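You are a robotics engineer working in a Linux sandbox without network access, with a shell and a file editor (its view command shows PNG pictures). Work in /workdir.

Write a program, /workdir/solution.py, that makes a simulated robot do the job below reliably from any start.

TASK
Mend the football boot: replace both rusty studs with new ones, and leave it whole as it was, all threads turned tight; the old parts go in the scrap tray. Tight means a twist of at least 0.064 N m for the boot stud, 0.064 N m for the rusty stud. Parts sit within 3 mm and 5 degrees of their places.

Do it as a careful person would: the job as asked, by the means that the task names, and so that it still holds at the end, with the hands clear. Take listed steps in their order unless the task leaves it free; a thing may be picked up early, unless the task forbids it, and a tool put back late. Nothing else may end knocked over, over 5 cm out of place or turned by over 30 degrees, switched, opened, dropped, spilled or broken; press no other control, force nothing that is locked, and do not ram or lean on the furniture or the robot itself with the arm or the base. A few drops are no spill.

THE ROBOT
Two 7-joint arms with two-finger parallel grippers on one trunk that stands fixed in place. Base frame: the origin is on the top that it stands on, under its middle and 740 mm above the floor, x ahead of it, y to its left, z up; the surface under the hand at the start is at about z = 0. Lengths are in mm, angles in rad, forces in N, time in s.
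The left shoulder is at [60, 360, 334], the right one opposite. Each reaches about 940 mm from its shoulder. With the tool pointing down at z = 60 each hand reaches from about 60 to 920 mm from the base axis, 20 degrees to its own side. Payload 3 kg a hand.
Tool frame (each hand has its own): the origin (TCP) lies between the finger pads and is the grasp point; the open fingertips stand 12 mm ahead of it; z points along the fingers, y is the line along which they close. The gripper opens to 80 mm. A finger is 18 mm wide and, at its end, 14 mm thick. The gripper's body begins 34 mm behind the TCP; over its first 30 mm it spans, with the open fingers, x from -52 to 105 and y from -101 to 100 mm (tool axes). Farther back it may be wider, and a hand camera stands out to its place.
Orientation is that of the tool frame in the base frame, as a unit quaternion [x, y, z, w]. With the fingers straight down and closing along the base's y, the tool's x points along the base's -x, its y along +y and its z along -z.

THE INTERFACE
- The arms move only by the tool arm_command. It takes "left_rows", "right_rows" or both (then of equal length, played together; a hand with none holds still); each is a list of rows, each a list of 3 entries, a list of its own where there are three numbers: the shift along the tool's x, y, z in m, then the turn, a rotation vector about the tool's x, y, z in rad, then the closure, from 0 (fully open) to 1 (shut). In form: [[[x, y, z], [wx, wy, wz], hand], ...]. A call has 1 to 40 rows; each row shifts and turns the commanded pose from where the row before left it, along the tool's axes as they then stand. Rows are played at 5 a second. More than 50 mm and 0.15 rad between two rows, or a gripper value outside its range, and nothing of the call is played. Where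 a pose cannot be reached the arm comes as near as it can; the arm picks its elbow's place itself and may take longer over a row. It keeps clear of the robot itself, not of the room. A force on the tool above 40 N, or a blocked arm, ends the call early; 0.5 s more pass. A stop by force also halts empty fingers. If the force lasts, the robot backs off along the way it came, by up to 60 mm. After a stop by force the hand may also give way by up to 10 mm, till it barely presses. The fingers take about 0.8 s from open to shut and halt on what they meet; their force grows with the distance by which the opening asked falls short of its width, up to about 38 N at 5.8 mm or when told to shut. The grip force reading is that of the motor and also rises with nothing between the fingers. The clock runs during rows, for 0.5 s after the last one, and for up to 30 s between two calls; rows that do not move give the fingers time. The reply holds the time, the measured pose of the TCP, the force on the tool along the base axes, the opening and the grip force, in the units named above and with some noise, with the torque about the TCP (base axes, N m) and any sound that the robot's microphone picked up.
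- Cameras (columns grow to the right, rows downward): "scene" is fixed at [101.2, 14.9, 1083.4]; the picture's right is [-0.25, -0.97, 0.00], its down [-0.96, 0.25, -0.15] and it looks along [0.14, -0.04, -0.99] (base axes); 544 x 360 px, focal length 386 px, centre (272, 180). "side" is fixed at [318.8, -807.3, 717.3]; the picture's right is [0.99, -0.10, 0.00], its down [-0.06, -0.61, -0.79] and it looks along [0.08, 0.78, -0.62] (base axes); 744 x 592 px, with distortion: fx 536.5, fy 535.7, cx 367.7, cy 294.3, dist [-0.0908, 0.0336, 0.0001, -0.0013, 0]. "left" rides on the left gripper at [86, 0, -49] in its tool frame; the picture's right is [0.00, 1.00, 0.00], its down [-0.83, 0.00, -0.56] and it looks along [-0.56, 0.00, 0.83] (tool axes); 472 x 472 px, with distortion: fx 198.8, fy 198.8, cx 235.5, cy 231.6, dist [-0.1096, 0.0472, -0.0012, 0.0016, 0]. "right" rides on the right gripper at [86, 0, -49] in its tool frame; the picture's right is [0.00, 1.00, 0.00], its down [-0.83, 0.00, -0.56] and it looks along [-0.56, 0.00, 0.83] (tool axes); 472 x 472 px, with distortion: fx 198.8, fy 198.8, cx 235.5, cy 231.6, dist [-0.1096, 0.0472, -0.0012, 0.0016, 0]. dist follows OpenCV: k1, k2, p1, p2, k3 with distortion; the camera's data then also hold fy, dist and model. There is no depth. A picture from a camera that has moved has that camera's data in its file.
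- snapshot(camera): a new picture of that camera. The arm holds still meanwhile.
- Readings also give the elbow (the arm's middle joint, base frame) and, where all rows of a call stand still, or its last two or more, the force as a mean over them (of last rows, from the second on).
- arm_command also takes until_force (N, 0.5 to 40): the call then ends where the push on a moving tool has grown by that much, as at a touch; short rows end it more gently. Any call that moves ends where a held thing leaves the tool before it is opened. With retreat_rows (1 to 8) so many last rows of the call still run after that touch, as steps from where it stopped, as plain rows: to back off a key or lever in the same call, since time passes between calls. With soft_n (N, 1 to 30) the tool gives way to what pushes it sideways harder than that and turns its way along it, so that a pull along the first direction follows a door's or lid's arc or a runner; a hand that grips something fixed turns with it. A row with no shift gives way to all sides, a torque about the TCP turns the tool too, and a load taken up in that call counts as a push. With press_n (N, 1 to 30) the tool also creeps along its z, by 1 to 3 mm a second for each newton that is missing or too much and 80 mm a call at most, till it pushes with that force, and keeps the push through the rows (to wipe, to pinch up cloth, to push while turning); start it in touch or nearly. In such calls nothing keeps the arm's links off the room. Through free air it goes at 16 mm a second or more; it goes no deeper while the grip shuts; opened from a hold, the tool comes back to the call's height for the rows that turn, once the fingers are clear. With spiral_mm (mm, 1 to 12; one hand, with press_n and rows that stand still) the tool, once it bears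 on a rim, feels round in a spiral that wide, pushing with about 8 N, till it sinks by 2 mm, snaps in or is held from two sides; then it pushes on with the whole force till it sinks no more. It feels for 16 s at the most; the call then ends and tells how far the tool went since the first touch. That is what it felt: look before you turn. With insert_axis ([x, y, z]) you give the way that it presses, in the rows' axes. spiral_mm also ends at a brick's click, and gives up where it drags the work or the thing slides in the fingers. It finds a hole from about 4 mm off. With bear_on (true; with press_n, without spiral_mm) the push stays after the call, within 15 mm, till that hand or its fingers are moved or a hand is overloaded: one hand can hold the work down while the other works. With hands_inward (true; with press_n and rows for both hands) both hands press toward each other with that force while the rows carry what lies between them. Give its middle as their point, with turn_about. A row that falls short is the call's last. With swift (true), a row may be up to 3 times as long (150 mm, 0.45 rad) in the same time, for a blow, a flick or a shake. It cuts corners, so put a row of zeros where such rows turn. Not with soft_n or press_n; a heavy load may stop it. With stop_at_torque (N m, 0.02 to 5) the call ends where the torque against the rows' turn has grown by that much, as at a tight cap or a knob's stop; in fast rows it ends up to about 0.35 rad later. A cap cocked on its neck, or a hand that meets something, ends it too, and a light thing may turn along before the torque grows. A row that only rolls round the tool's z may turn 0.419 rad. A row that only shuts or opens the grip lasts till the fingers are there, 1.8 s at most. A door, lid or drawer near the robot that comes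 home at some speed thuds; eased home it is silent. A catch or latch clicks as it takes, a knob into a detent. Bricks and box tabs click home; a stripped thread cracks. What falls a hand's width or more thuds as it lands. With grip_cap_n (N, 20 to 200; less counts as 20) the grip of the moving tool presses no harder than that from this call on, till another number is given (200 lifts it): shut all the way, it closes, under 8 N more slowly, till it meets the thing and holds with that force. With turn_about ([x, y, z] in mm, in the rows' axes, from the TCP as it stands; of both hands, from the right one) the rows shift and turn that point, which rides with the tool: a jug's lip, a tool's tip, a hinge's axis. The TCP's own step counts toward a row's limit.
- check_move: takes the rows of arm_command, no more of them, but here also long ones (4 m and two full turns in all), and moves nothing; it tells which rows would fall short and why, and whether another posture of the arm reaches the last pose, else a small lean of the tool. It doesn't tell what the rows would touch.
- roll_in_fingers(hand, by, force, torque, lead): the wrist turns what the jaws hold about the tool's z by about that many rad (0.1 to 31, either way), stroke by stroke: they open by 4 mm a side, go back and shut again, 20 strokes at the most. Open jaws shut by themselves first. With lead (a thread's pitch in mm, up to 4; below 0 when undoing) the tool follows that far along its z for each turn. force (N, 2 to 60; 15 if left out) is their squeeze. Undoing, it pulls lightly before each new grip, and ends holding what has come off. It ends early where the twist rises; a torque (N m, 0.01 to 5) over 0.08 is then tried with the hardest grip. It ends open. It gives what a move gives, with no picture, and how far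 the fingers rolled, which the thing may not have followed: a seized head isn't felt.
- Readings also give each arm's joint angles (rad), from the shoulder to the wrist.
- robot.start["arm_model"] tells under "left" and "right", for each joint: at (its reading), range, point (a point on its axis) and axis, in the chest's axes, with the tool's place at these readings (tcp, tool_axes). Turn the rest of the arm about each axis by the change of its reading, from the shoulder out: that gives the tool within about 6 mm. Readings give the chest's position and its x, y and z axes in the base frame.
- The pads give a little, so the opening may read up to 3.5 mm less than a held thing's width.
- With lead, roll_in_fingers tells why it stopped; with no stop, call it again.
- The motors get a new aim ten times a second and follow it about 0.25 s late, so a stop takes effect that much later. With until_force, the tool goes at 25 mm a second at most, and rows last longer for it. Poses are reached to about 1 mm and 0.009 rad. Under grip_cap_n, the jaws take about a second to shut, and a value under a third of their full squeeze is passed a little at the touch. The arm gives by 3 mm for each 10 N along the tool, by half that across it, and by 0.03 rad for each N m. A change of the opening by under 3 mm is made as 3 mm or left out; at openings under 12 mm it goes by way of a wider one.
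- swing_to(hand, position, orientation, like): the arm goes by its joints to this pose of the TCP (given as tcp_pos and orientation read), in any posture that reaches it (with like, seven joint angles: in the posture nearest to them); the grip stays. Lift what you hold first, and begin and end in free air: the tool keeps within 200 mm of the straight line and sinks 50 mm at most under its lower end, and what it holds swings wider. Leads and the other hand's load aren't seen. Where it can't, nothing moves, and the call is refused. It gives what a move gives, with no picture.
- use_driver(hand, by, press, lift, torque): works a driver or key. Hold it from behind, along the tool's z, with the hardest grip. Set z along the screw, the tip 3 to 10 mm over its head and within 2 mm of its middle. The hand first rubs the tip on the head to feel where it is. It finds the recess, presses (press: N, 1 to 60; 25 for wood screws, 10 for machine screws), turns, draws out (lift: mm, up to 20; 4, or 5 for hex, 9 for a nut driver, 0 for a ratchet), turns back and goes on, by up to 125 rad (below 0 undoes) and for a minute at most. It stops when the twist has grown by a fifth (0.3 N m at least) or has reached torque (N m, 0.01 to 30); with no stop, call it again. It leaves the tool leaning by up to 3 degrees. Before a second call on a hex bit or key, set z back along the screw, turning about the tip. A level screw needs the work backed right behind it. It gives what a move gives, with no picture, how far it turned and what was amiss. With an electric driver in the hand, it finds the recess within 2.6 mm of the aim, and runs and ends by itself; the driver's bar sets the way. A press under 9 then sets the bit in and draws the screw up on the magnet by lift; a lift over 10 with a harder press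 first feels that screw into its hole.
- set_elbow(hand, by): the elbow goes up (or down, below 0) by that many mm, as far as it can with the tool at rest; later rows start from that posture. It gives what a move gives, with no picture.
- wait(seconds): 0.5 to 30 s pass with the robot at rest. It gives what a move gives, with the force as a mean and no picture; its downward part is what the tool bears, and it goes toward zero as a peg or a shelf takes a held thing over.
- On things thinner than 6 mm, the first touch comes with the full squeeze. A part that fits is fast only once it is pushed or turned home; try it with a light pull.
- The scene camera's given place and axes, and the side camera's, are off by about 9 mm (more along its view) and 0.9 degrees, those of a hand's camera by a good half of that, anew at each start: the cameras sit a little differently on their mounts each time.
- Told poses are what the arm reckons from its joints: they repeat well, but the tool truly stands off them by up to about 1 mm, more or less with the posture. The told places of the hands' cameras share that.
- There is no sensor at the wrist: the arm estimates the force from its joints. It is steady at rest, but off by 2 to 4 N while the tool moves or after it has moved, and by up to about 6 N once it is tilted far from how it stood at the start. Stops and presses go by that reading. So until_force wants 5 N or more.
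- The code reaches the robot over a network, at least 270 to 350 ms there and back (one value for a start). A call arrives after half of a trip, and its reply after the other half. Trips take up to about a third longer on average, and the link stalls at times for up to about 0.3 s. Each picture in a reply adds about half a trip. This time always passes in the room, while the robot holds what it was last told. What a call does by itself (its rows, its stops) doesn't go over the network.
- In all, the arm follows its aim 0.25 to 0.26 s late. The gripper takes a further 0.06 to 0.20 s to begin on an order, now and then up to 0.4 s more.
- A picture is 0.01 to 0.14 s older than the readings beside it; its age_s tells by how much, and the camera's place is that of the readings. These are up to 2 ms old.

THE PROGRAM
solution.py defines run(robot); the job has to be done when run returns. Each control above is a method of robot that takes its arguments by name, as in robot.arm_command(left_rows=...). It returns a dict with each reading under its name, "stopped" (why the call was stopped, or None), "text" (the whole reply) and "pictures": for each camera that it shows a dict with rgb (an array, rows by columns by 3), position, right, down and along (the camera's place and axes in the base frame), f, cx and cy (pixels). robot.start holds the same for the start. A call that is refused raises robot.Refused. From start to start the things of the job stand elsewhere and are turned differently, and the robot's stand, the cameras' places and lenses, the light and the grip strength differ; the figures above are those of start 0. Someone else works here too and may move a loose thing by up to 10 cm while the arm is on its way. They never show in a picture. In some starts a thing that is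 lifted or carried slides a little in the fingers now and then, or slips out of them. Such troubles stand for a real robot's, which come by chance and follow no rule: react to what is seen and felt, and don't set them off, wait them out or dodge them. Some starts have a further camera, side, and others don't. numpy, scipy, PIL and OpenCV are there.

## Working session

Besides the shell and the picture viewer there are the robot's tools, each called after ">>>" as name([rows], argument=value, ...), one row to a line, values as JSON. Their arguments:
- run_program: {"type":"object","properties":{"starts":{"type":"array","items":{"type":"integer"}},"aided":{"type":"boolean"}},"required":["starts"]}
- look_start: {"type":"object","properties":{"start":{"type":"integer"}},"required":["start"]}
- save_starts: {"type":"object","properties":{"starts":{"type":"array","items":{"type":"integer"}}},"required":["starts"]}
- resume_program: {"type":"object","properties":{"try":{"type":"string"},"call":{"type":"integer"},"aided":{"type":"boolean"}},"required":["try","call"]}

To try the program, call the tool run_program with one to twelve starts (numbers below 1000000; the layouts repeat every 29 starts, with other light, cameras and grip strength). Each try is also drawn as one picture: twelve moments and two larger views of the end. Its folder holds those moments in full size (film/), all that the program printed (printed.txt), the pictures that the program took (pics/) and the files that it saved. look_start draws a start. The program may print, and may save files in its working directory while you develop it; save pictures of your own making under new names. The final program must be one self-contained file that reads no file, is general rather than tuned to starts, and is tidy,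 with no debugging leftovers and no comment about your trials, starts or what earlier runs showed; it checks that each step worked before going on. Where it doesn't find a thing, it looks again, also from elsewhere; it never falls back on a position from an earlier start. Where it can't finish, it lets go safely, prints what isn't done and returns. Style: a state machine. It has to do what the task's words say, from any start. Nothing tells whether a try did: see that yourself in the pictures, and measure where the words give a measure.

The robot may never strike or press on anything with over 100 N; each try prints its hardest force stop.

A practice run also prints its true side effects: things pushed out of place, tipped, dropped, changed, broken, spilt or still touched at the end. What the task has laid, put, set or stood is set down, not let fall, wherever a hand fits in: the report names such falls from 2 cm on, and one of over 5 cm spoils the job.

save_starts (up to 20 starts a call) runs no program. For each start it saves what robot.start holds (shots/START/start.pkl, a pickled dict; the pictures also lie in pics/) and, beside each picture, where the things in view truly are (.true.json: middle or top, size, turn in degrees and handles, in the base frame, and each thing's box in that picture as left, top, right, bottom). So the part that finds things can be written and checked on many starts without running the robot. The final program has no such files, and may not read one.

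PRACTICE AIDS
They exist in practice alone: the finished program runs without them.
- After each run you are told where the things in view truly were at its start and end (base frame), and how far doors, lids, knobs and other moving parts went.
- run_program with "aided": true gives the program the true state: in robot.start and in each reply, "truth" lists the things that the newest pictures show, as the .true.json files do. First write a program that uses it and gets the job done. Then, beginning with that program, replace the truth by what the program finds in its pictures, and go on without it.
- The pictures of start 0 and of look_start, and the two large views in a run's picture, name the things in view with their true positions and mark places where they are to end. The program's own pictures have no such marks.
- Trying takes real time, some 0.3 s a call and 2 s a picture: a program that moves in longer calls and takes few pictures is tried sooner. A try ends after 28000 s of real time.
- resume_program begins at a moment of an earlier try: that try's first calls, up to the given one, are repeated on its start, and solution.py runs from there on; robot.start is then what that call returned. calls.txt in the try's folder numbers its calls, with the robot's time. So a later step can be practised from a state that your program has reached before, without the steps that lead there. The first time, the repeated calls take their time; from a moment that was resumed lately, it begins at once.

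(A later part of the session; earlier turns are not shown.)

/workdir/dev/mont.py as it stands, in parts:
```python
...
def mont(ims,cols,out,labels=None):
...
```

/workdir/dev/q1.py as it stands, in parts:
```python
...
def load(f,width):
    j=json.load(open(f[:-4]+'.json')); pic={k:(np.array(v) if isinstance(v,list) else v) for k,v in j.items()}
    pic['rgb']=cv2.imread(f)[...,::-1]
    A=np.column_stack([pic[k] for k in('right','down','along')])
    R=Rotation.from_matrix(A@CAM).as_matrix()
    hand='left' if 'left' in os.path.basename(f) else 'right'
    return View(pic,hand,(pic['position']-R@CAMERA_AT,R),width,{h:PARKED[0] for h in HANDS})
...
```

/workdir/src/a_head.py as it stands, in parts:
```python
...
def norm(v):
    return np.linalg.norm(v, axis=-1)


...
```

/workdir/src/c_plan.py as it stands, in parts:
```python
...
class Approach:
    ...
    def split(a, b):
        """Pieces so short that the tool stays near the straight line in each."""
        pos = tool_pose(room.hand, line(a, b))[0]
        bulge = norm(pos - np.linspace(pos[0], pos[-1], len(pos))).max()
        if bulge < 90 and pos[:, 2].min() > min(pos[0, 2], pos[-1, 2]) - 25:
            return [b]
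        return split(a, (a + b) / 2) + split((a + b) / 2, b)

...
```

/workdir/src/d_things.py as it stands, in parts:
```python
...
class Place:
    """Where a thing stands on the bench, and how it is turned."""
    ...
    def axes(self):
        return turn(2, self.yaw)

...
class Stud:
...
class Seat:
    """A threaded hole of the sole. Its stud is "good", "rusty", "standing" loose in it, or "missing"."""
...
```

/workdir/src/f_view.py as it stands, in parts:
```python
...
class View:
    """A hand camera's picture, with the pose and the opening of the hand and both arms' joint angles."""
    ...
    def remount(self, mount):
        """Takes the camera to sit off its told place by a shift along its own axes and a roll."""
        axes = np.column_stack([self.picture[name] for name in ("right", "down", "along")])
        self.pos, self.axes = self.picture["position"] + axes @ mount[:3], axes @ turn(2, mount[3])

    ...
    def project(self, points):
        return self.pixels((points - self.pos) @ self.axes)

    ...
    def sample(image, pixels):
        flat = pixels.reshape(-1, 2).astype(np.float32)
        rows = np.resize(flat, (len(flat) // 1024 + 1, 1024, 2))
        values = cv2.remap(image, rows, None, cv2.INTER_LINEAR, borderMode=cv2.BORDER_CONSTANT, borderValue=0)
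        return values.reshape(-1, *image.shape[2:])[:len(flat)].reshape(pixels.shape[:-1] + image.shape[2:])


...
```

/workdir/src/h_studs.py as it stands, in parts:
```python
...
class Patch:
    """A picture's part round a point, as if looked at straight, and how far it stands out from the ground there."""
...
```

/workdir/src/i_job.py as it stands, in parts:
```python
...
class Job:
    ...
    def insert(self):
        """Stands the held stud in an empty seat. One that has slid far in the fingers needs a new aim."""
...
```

>>> run_program(starts=[117,120,121,123,125,128,132,95,102,111], aided=true)

```text
start 117: the program ran to its end; ended at 405 s after 112 calls; force stops 0; side effects: fb rusty4 is still touched; picture: runs/050_start117/film.png
truly, at the start (base frame, mm): boot stud middle [216.0, 158.0, 150.0], turned -90.0 degrees; boot stud middle [152.0, -180.0, 8.0], turned 86.0 degrees; boot stud middle [226.0, 32.0, 150.0], turned -90.0 degrees; boot stud middle [165.0, 32.0, 150.0], turned -90.0 degrees; boot stud middle [117.0, -65.0, 8.0], turned -156.0 degrees; boot stud middle [166.0, -24.0, 150.0], turned -90.0 degrees; rusty stud middle [176.0, 158.0, 150.0], turned -90.0 degrees; rusty stud middle [226.0, -24.0, 150.0], turned -90.0 degrees; scrap top [265.0, 351.0, 4.0], turned -85.0 degrees; leaflet middle [492.0, -68.0, 133.0], turned -86.0 degrees; scrap tray middle [265.0, 351.0, 14.0], turned -85.0 degrees
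truly, at the end (base frame, mm): boot stud middle [216.0, 158.0, 150.0], turned -90.0 degrees; boot stud middle [152.0, -180.0, 8.0], turned 86.0 degrees; boot stud middle [226.0, 32.0, 150.0], turned -90.0 degrees; boot stud middle [165.0, 32.0, 150.0], turned -90.0 degrees; boot stud middle [117.0, -65.0, 8.0], turned -156.0 degrees; boot stud middle [166.0, -24.0, 150.0], turned -90.0 degrees; rusty stud middle [176.0, 158.0, 150.0], turned -90.0 degrees; rusty stud middle [225.0, -75.0, 138.0], turned 160.0 degrees; scrap top [265.0, 351.0, 4.0], turned -85.0 degrees; leaflet middle [492.0, -68.0, 133.0], turned -86.0 degrees
laid 0 [(array([213., -47., 144.]), array([-0.6, -0.2,  0.8]))]
   pick -> discard w 15.2
laid 1 [(array([222., -73., 139.]), array([ 0.6,  0.8, -0.1]))]
pick trouble the left hand has lost its stud

start 120: the program ran to its end; ended at 963 s after 292 calls; force stops 0; side effects: fb stud4 is still touched; picture: runs/050_start120/film.png
truly, at the start (base frame, mm): boot stud middle [266.0, 208.0, 150.0], turned -90.0 degrees; boot stud middle [356.0, -88.0, 8.0], turned 96.0 degrees; boot stud middle [276.0, 82.0, 150.0], turned -90.0 degrees; boot stud middle [215.0, 82.0, 150.0], turned -90.0 degrees; boot stud middle [236.0, -204.0, 8.0], turned 48.0 degrees; boot stud middle [216.0, 26.0, 150.0], turned -90.0 degrees; rusty stud middle [226.0, 208.0, 150.0], turned -90.0 degrees; rusty stud middle [276.0, 26.0, 150.0], turned -90.0 degrees; scrap top [428.0, 312.0, 4.0], turned -100.0 degrees; scrap tray middle [428.0, 312.0, 14.0], turned -100.0 degrees; leaflet middle [565.0, -23.0, 133.0], turned -100.0 degrees
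truly, at the end (base frame, mm): boot stud middle [266.0, 208.0, 150.0], turned -90.0 degrees; boot stud middle [356.0, -88.0, 8.0], turned 96.0 degrees; boot stud middle [276.0, 82.0, 150.0], turned -90.0 degrees; boot stud middle [215.0, 82.0, 150.0], turned -90.0 degrees; boot stud middle [221.0, 140.0, 206.0], turned 70.0 degrees; boot stud middle [216.0, 26.0, 150.0], turned -90.0 degrees; rusty stud middle [424.0, 283.0, 17.0], turned 150.0 degrees; rusty stud middle [449.0, 320.0, 12.0], turned -15.0 degrees; scrap top [428.0, 313.0, 4.0], turned -100.0 degrees; scrap tray middle [428.0, 313.0, 14.0], turned -100.0 degrees; leaflet middle [565.0, -23.0, 133.0], turned -100.0 degrees
laid 0 [(array([239., 123., 148.]), array([0., 0., 1.]))]
   pick -> discard w 20.2
laid 1 [(array([257., 134., 147.]), array([-0.4,  0.6,  0.7]))]
   pick -> discard w 15.0
laid 2 [(array([273., 191., 145.]), array([-0.2,  0.6,  0.7]))]
   pick -> insert w 15.2
laid 3 [(array([272., 170., 143.]), array([ 0.5, -0.9,  0. ]))]
   pick -> set_down w 16.7
laid 4 [(array([224., 147., 145.]), array([ 0.9, -0.3,  0. ]))]
   pick -> set_down w 16.9

start 121: the program ran to its end; ended at 1026 s after 294 calls; force stops 0; side effects: fb stud4 is still touched; fb stud5 is still touched; picture: runs/050_start121/film.png
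truly, at the start (base frame, mm): boot stud middle [266.0, 108.0, 150.0], turned -90.0 degrees; boot stud middle [125.0, -35.0, 8.0], turned -9.0 degrees; boot stud middle [276.0, -18.0, 150.0], turned -90.0 degrees; boot stud middle [215.0, -18.0, 150.0], turned -90.0 degrees; boot stud middle [138.0, -112.0, 8.0], turned 34.0 degrees; boot stud middle [216.0, -74.0, 150.0], turned -90.0 degrees; rusty stud middle [226.0, 108.0, 150.0], turned -90.0 degrees; rusty stud middle [276.0, -74.0, 150.0], turned -90.0 degrees; scrap top [248.0, 274.0, 4.0], turned -76.0 degrees; leaflet middle [568.0, 136.0, 133.0], turned -104.0 degrees
truly, at the end (base frame, mm): boot stud middle [266.0, 108.0, 150.0], turned -90.0 degrees; boot stud middle [125.0, -35.0, 8.0], turned -9.0 degrees; boot stud middle [276.0, -18.0, 150.0], turned -90.0 degrees; boot stud middle [215.0, -18.0, 150.0], turned -90.0 degrees; boot stud middle [234.0, -82.0, 145.0], turned -115.0 degrees; boot stud middle [216.0, -74.0, 150.0], turned -90.0 degrees; rusty stud middle [258.0, 244.0, 17.0], turned 180.0 degrees; rusty stud middle [243.0, 299.0, 14.0], turned 121.0 degrees; scrap top [248.0, 276.0, 4.0], turned -76.0 degrees; scrap tray middle [248.0, 276.0, 14.0], turned -76.0 degrees; leaflet middle [568.0, 136.0, 133.0], turned -104.0 degrees
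laid 0 [(array([229.,  57., 145.]), array([-0. ,  0.7,  0.7]))]
   pick -> discard w 15.2
laid 1 [(array([225.,  43., 147.]), array([-0.2,  0.7,  0.7]))]
   pick -> discard w 18.1
laid 2 [(array([231.,  18., 143.]), array([-1. ,  0.1,  0. ]))]
   pick -> set_down w 24.1
laid 3 [(array([235., -84., 142.]), array([0. , 1. , 0.1]))]
   pick -> set_down w 24.1
laid 4 [(array([235., -66., 143.]), array([ 0.6, -0.8, -0. ]))]
pick trouble the left hand has lost its stud

start 123: the program ran to its end; ended at 1004 s after 306 calls; force stops 0; side effects: fb stud4 is still touched; picture: runs/050_start123/film.png
truly, at the start (base frame, mm): boot stud middle [266.0, 108.0, 150.0], turned -90.0 degrees; boot stud middle [333.0, 22.0, 8.0], turned 52.0 degrees; boot stud middle [276.0, -18.0, 150.0], turned -90.0 degrees; boot stud middle [215.0, -18.0, 150.0], turned -90.0 degrees; boot stud middle [232.0, -265.0, 8.0], turned -29.0 degrees; boot stud middle [216.0, -74.0, 150.0], turned -90.0 degrees; rusty stud middle [226.0, 108.0, 150.0], turned -90.0 degrees; rusty stud middle [276.0, -74.0, 150.0], turned -90.0 degrees; scrap top [229.0, 250.0, 4.0], turned -49.0 degrees; leaflet middle [658.0, 56.0, 133.0], turned -96.0 degrees
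truly, at the end (base frame, mm): boot stud middle [266.0, 108.0, 150.0], turned -90.0 degrees; boot stud middle [333.0, 22.0, 8.0], turned 52.0 degrees; boot stud middle [276.0, -18.0, 150.0], turned -90.0 degrees; boot stud middle [215.0, -18.0, 150.0], turned -90.0 degrees; boot stud middle [236.0, 13.0, 210.0], turned -54.0 degrees; boot stud middle [216.0, -74.0, 150.0], turned -90.0 degrees; rusty stud middle [207.0, 271.0, 17.0], turned -150.0 degrees; rusty stud middle [242.0, 245.0, 12.0], turned -148.0 degrees; scrap top [229.0, 251.0, 4.0], turned -49.0 degrees; scrap tray middle [229.0, 251.0, 14.0], turned -49.0 degrees; leaflet middle [658.0, 56.0, 133.0], turned -96.0 degrees
laid 0 [(array([258.,  77., 148.]), array([0., 0., 1.]))]
   pick -> discard w 15.0
laid 1 [(array([269.,  20., 148.]), array([0., 0., 1.]))]
   pick -> discard w 15.0
laid 2 [(array([246.,   7., 143.]), array([-0., -1.,  0.]))]
   pick -> set_down w 16.8
laid 3 [(array([ 239., -119.,  140.]), array([ 0.7,  0.6, -0.4]))]
   pick -> insert w 16.7
laid 4 [(array([231.,   2., 143.]), array([-0.8, -0.6,  0. ]))]
   pick -> insert w 16.8

start 125: the program ran to its end; ended at 412 s after 104 calls; force stops 0; side effects: none; picture: runs/050_start125/film.png
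truly, at the start (base frame, mm): boot stud middle [266.0, 108.0, 150.0], turned -90.0 degrees; boot stud middle [159.0, -42.0, 8.0], turned 169.0 degrees; boot stud middle [276.0, -18.0, 150.0], turned -90.0 degrees; boot stud middle [215.0, -18.0, 150.0], turned -90.0 degrees; boot stud middle [303.0, -192.0, 8.0], turned 124.0 degrees; boot stud middle [216.0, -74.0, 150.0], turned -90.0 degrees; rusty stud middle [226.0, 108.0, 150.0], turned -90.0 degrees; rusty stud middle [276.0, -74.0, 150.0], turned -90.0 degrees; scrap top [211.0, 280.0, 4.0], turned -122.0 degrees; leaflet middle [581.0, 38.0, 133.0], turned -77.0 degrees
truly, at the end (base frame, mm): boot stud middle [266.0, 108.0, 150.0], turned -90.0 degrees; boot stud middle [159.0, -42.0, 8.0], turned 169.0 degrees; boot stud middle [276.0, -18.0, 150.0], turned -90.0 degrees; boot stud middle [215.0, -18.0, 150.0], turned -90.0 degrees; boot stud middle [303.0, -192.0, 8.0], turned 124.0 degrees; boot stud middle [216.0, -74.0, 150.0], turned -90.0 degrees; rusty stud middle [226.0, 108.0, 150.0], turned -90.0 degrees; rusty stud middle [232.0, 64.0, 143.0], turned -22.0 degrees; scrap top [211.0, 280.0, 4.0], turned -122.0 degrees; scrap tray middle [211.0, 280.0, 14.0], turned -122.0 degrees; leaflet middle [581.0, 38.0, 133.0], turned -77.0 degrees
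laid 0 [(array([246.,  16., 148.]), array([0., 0., 1.]))]
   pick -> discard w 23.4
laid 1 [(array([271.,  37., 145.]), array([-0.4, -0.9,  0. ]))]
pick trouble the right hand has lost its stud

start 128: the program ran to its end; ended at 1054 s after 273 calls; force stops 0; side effects: fb stud1 is still touched; picture: runs/050_start128/film.png
truly, at the start (base frame, mm): boot stud middle [266.0, 8.0, 150.0], turned -90.0 degrees; boot stud middle [308.0, -210.0, 8.0], turned -141.0 degrees; boot stud middle [276.0, -118.0, 150.0], turned -90.0 degrees; boot stud middle [215.0, -118.0, 150.0], turned -90.0 degrees; boot stud middle [164.0, -155.0, 8.0], turned -105.0 degrees; boot stud middle [216.0, -174.0, 150.0], turned -90.0 degrees; rusty stud middle [226.0, 8.0, 150.0], turned -90.0 degrees; rusty stud middle [276.0, -174.0, 150.0], turned -90.0 degrees; scrap top [287.0, 218.0, 4.0], turned -127.0 degrees; leaflet middle [550.0, -189.0, 133.0], turned -92.0 degrees
truly, at the end (base frame, mm): boot stud middle [266.0, 8.0, 150.0], turned -90.0 degrees; boot stud middle [235.0, -217.0, 139.0], turned -6.0 degrees; boot stud middle [276.0, -118.0, 150.0], turned -90.0 degrees; boot stud middle [215.0, -118.0, 150.0], turned -90.0 degrees; boot stud middle [164.0, -155.0, 8.0], turned -105.0 degrees; boot stud middle [216.0, -174.0, 150.0], turned -90.0 degrees; rusty stud middle [308.0, 243.0, 17.0], turned -60.0 degrees; rusty stud middle [274.0, 202.0, 12.0], turned 174.0 degrees; scrap top [288.0, 220.0, 4.0], turned -127.0 degrees; leaflet middle [550.0, -189.0, 133.0], turned -92.0 degrees
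laid 0 [(array([ 249., -104.,  148.]), array([0., 0., 1.]))]
   pick -> discard w 16.5
laid 1 [(array([ 268., -135.,  145.]), array([-0.3,  0.6,  0.7]))]
   pick -> discard w 15.4
laid 2 [(array([ 272., -196.,  141.]), array([-1. , -0.1, -0. ]))]
   pick -> set_down w 24.1
laid 3 [(array([231., -41., 143.]), array([-0.3, -1. ,  0. ]))]
   pick -> set_down w 16.8
laid 4 [(array([ 234., -216.,  140.]), array([-0.4, -0.9, -0.1]))]
pick trouble the left hand has lost its stud

start 132: the program ran to its end; ended at 379 s after 110 calls; force stops 0; side effects: fb rusty4 is still touched; picture: runs/050_start132/film.png
truly, at the start (base frame, mm): boot stud middle [234.0, -108.0, 150.0], turned 90.0 degrees; boot stud middle [215.0, 144.0, 8.0], turned -112.0 degrees; boot stud middle [224.0, 18.0, 150.0], turned 90.0 degrees; boot stud middle [285.0, 18.0, 150.0], turned 90.0 degrees; boot stud middle [282.0, 166.0, 8.0], turned -86.0 degrees; boot stud middle [284.0, 74.0, 150.0], turned 90.0 degrees; rusty stud middle [274.0, -108.0, 150.0], turned 90.0 degrees; rusty stud middle [224.0, 74.0, 150.0], turned 90.0 degrees; scrap top [349.0, -210.0, 4.0], turned 15.0 degrees
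truly, at the end (base frame, mm): boot stud middle [234.0, -108.0, 150.0], turned 90.0 degrees; boot stud middle [215.0, 144.0, 8.0], turned -112.0 degrees; boot stud middle [224.0, 18.0, 150.0], turned 90.0 degrees; boot stud middle [285.0, 18.0, 150.0], turned 90.0 degrees; boot stud middle [282.0, 166.0, 8.0], turned -86.0 degrees; boot stud middle [284.0, 74.0, 150.0], turned 90.0 degrees; rusty stud middle [274.0, -108.0, 150.0], turned 90.0 degrees; rusty stud middle [272.0, 59.0, 143.0], turned 56.0 degrees; scrap top [349.0, -210.0, 4.0], turned 15.0 degrees; scrap tray middle [349.0, -210.0, 14.0], turned 15.0 degrees
laid 0 [(array([265.,  49., 143.]), array([ 0.8, -0.5,  0. ]))]
pick trouble the right hand is caught on something

start 95: the program ran to its end; ended at 408 s after 130 calls; force stops 1, the hardest at 48 N; side effects: fb rusty4 was dropped, not set down; picture: runs/050_start95/film.png
truly, at the start (base frame, mm): boot stud middle [266.0, 8.0, 150.0], turned -90.0 degrees; boot stud middle [387.0, -247.0, 8.0], turned -98.0 degrees; boot stud middle [276.0, -118.0, 150.0], turned -90.0 degrees; boot stud middle [215.0, -118.0, 150.0], turned -90.0 degrees; boot stud middle [119.0, -114.0, 8.0], turned 96.0 degrees; boot stud middle [216.0, -174.0, 150.0], turned -90.0 degrees; rusty stud middle [226.0, 8.0, 150.0], turned -90.0 degrees; rusty stud middle [276.0, -174.0, 150.0], turned -90.0 degrees; scrap top [430.0, 169.0, 4.0], turned -87.0 degrees; leaflet middle [692.0, -76.0, 133.0], turned -88.0 degrees; scrap tray middle [430.0, 169.0, 14.0], turned -87.0 degrees
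truly, at the end (base frame, mm): boot stud middle [266.0, 8.0, 150.0], turned -50.0 degrees; boot stud middle [387.0, -247.0, 8.0], turned -98.0 degrees; boot stud middle [276.0, -118.0, 150.0], turned -90.0 degrees; boot stud middle [215.0, -118.0, 150.0], turned -90.0 degrees; boot stud middle [119.0, -114.0, 8.0], turned 96.0 degrees; boot stud middle [216.0, -174.0, 150.0], turned -90.0 degrees; rusty stud middle [226.0, 8.0, 150.0], turned -90.0 degrees; rusty stud middle [431.0, 68.0, 8.0], turned -61.0 degrees; scrap top [430.0, 169.0, 4.0], turned -87.0 degrees; scrap tray middle [430.0, 169.0, 14.0], turned -87.0 degrees; leaflet middle [692.0, -76.0, 133.0], turned -88.0 degrees
laid 0 [(array([221., -80., 143.]), array([-0.3, -1. ,  0. ]))]
   pick -> discard w 16.9
laid 1 [(array([260., -13., 143.]), array([-0.7, -0.6, -0.3]))]
pick trouble the right hand is caught on something

start 102: the program ran to its end; ended at 1030 s after 320 calls; force stops 0; side effects: fb stud1 is still touched; picture: runs/050_start102/film.png
truly, at the start (base frame, mm): boot stud middle [266.0, 208.0, 150.0], turned -90.0 degrees; boot stud middle [370.0, -264.0, 8.0], turned 34.0 degrees; boot stud middle [276.0, 82.0, 150.0], turned -90.0 degrees; boot stud middle [215.0, 82.0, 150.0], turned -90.0 degrees; boot stud middle [177.0, -94.0, 8.0], turned -152.0 degrees; boot stud middle [216.0, 26.0, 150.0], turned -90.0 degrees; rusty stud middle [226.0, 208.0, 150.0], turned -90.0 degrees; rusty stud middle [276.0, 26.0, 150.0], turned -90.0 degrees; scrap top [327.0, 338.0, 4.0], turned -95.0 degrees; leaflet middle [554.0, 46.0, 133.0], turned -81.0 degrees; scrap tray middle [327.0, 338.0, 14.0], turned -95.0 degrees
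truly, at the end (base frame, mm): boot stud middle [266.0, 208.0, 150.0], turned -90.0 degrees; boot stud middle [246.0, 63.0, 211.0], turned -85.0 degrees; boot stud middle [276.0, 82.0, 150.0], turned -90.0 degrees; boot stud middle [215.0, 82.0, 150.0], turned -90.0 degrees; boot stud middle [177.0, -94.0, 8.0], turned -152.0 degrees; boot stud middle [216.0, 26.0, 150.0], turned -90.0 degrees; rusty stud middle [309.0, 319.0, 12.0], turned -10.0 degrees; rusty stud middle [332.0, 360.0, 12.0], turned -23.0 degrees; scrap top [328.0, 338.0, 4.0], turned -95.0 degrees; leaflet middle [554.0, 46.0, 133.0], turned -81.0 degrees; scrap tray middle [328.0, 338.0, 14.0], turned -95.0 degrees
laid 0 [(array([245.,  68., 148.]), array([0., 0., 1.]))]
   pick -> discard w 15.0
laid 1 []
   pick -> discard w 15.2
laid 2 [(array([234.,  50., 143.]), array([-0. , -1. , -0.3]))]
   pick -> set_down w 16.9
laid 3 [(array([230.,  -2., 141.]), array([ 0.1, -1. , -0.1]))]
   pick -> insert w 14.7
laid 4 [(array([241.,  62., 143.]), array([-1. , -0.1,  0. ]))]
   pick -> set_down w 16.8

start 111: the program ran to its end; ended at 865 s after 245 calls; force stops 0; side effects: fb stud4 is still touched; picture: runs/050_start111/film.png
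truly, at the start (base frame, mm): boot stud middle [266.0, 58.0, 150.0], turned -90.0 degrees; boot stud middle [372.0, -137.0, 8.0], turned 151.0 degrees; boot stud middle [276.0, -68.0, 150.0], turned -90.0 degrees; boot stud middle [215.0, -68.0, 150.0], turned -90.0 degrees; boot stud middle [318.0, -240.0, 8.0], turned 24.0 degrees; boot stud middle [216.0, -124.0, 150.0], turned -90.0 degrees; rusty stud middle [226.0, 58.0, 150.0], turned -90.0 degrees; rusty stud middle [276.0, -124.0, 150.0], turned -90.0 degrees; scrap top [419.0, 170.0, 4.0], turned -93.0 degrees; leaflet middle [674.0, -121.0, 133.0], turned -105.0 degrees
truly, at the end (base frame, mm): boot stud middle [266.0, 58.0, 150.0], turned -90.0 degrees; boot stud middle [372.0, -137.0, 8.0], turned 151.0 degrees; boot stud middle [276.0, -68.0, 150.0], turned -90.0 degrees; boot stud middle [215.0, -68.0, 150.0], turned -90.0 degrees; boot stud middle [255.0, -154.0, 198.0], turned -74.0 degrees; boot stud middle [216.0, -124.0, 150.0], turned -90.0 degrees; rusty stud middle [420.0, 138.0, 17.0], turned 150.0 degrees; rusty stud middle [423.0, 184.0, 12.0], turned -20.0 degrees; scrap top [420.0, 172.0, 4.0], turned -93.0 degrees; scrap tray middle [420.0, 172.0, 14.0], turned -93.0 degrees; leaflet middle [674.0, -121.0, 133.0], turned -105.0 degrees
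laid 0 [(array([261., -25., 146.]), array([-0.5,  0.5,  0.8]))]
   pick -> discard w 16.9
laid 1 [(array([248., -91., 143.]), array([0.8, 0.6, 0. ]))]
   pick -> discard w 16.9
laid 2 [(array([223., -38., 143.]), array([-0.3,  0.9,  0. ]))]
   pick -> set_down w 16.9
laid 3 [(array([251.,  24., 143.]), array([-0.8, -0.5, -0.3]))]
   pick -> set_down w 17.2
laid 4 [(array([ 237., -154.,  141.]), array([-0.9, -0.4,  0. ]))]
   pick -> set_down w 18.3
```

```bash
cd /workdir && cat > dev/q2.py <<'EOF'
import sys,json,glob,os,pickle
import numpy as np,cv2
exec(''.join(open(f).read() for f in sorted(glob.glob('/workdir/src/[a-y]_*.py'))))
sys.path.insert(0,'/workdir/dev'); from mont import mont
np.set_printoptions(precision=2,suppress=True,linewidth=200)
def mk(t):
    v=View(*t[:5]); v.remount(t[5]); return v
def samples(pat='runs/050_start*/sole.pkl'):
    for f in sorted(glob.glob(pat)):
        for k,s in enumerate(pickle.load(open(f,'rb'))):
            yield f.split('_start')[1].split('/')[0]+'.%d'%k,[mk(t) for t in s['views']],[mk(t) for t in s['close']],[Stud(*t) for t in s['true']],Place(*s['boot']),[Seat(*t) for t in s['seats']]
EOF
cat > tmp/t7.py <<'EOF'
exec(open('/workdir/dev/q2.py').read())
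ims=[];labs=[];ims2=[];labs2=[]
for name,V,C,T,boot,seats in samples():
    if T and C and not T[0].rusty:
        v=C[0]; P=T[0].middle; pa=Patch(v,P)
        cells=np.moveaxis(np.indices((220,220))[::-1],0,-1)-110
        ims.append(v.sample(v.picture['rgb'][...,::-1].copy(),v.project(P+0.35*cells@pa.axes[:,:2].T))); labs.append(name+' d%.0f'%norm(v.pos-P))
    if name.endswith('.2') :
        for v in V: ims2.append(v.picture['rgb'][60:400,:,::-1]); labs2.append(name)
mont(ims,6,'tmp/m.png',labs); mont(ims2[:12],3,'tmp/m2.png',labs2)
EOF
OMP_NUM_THREADS=1 python3 tmp/t7.py
```

```text
(no output)
```

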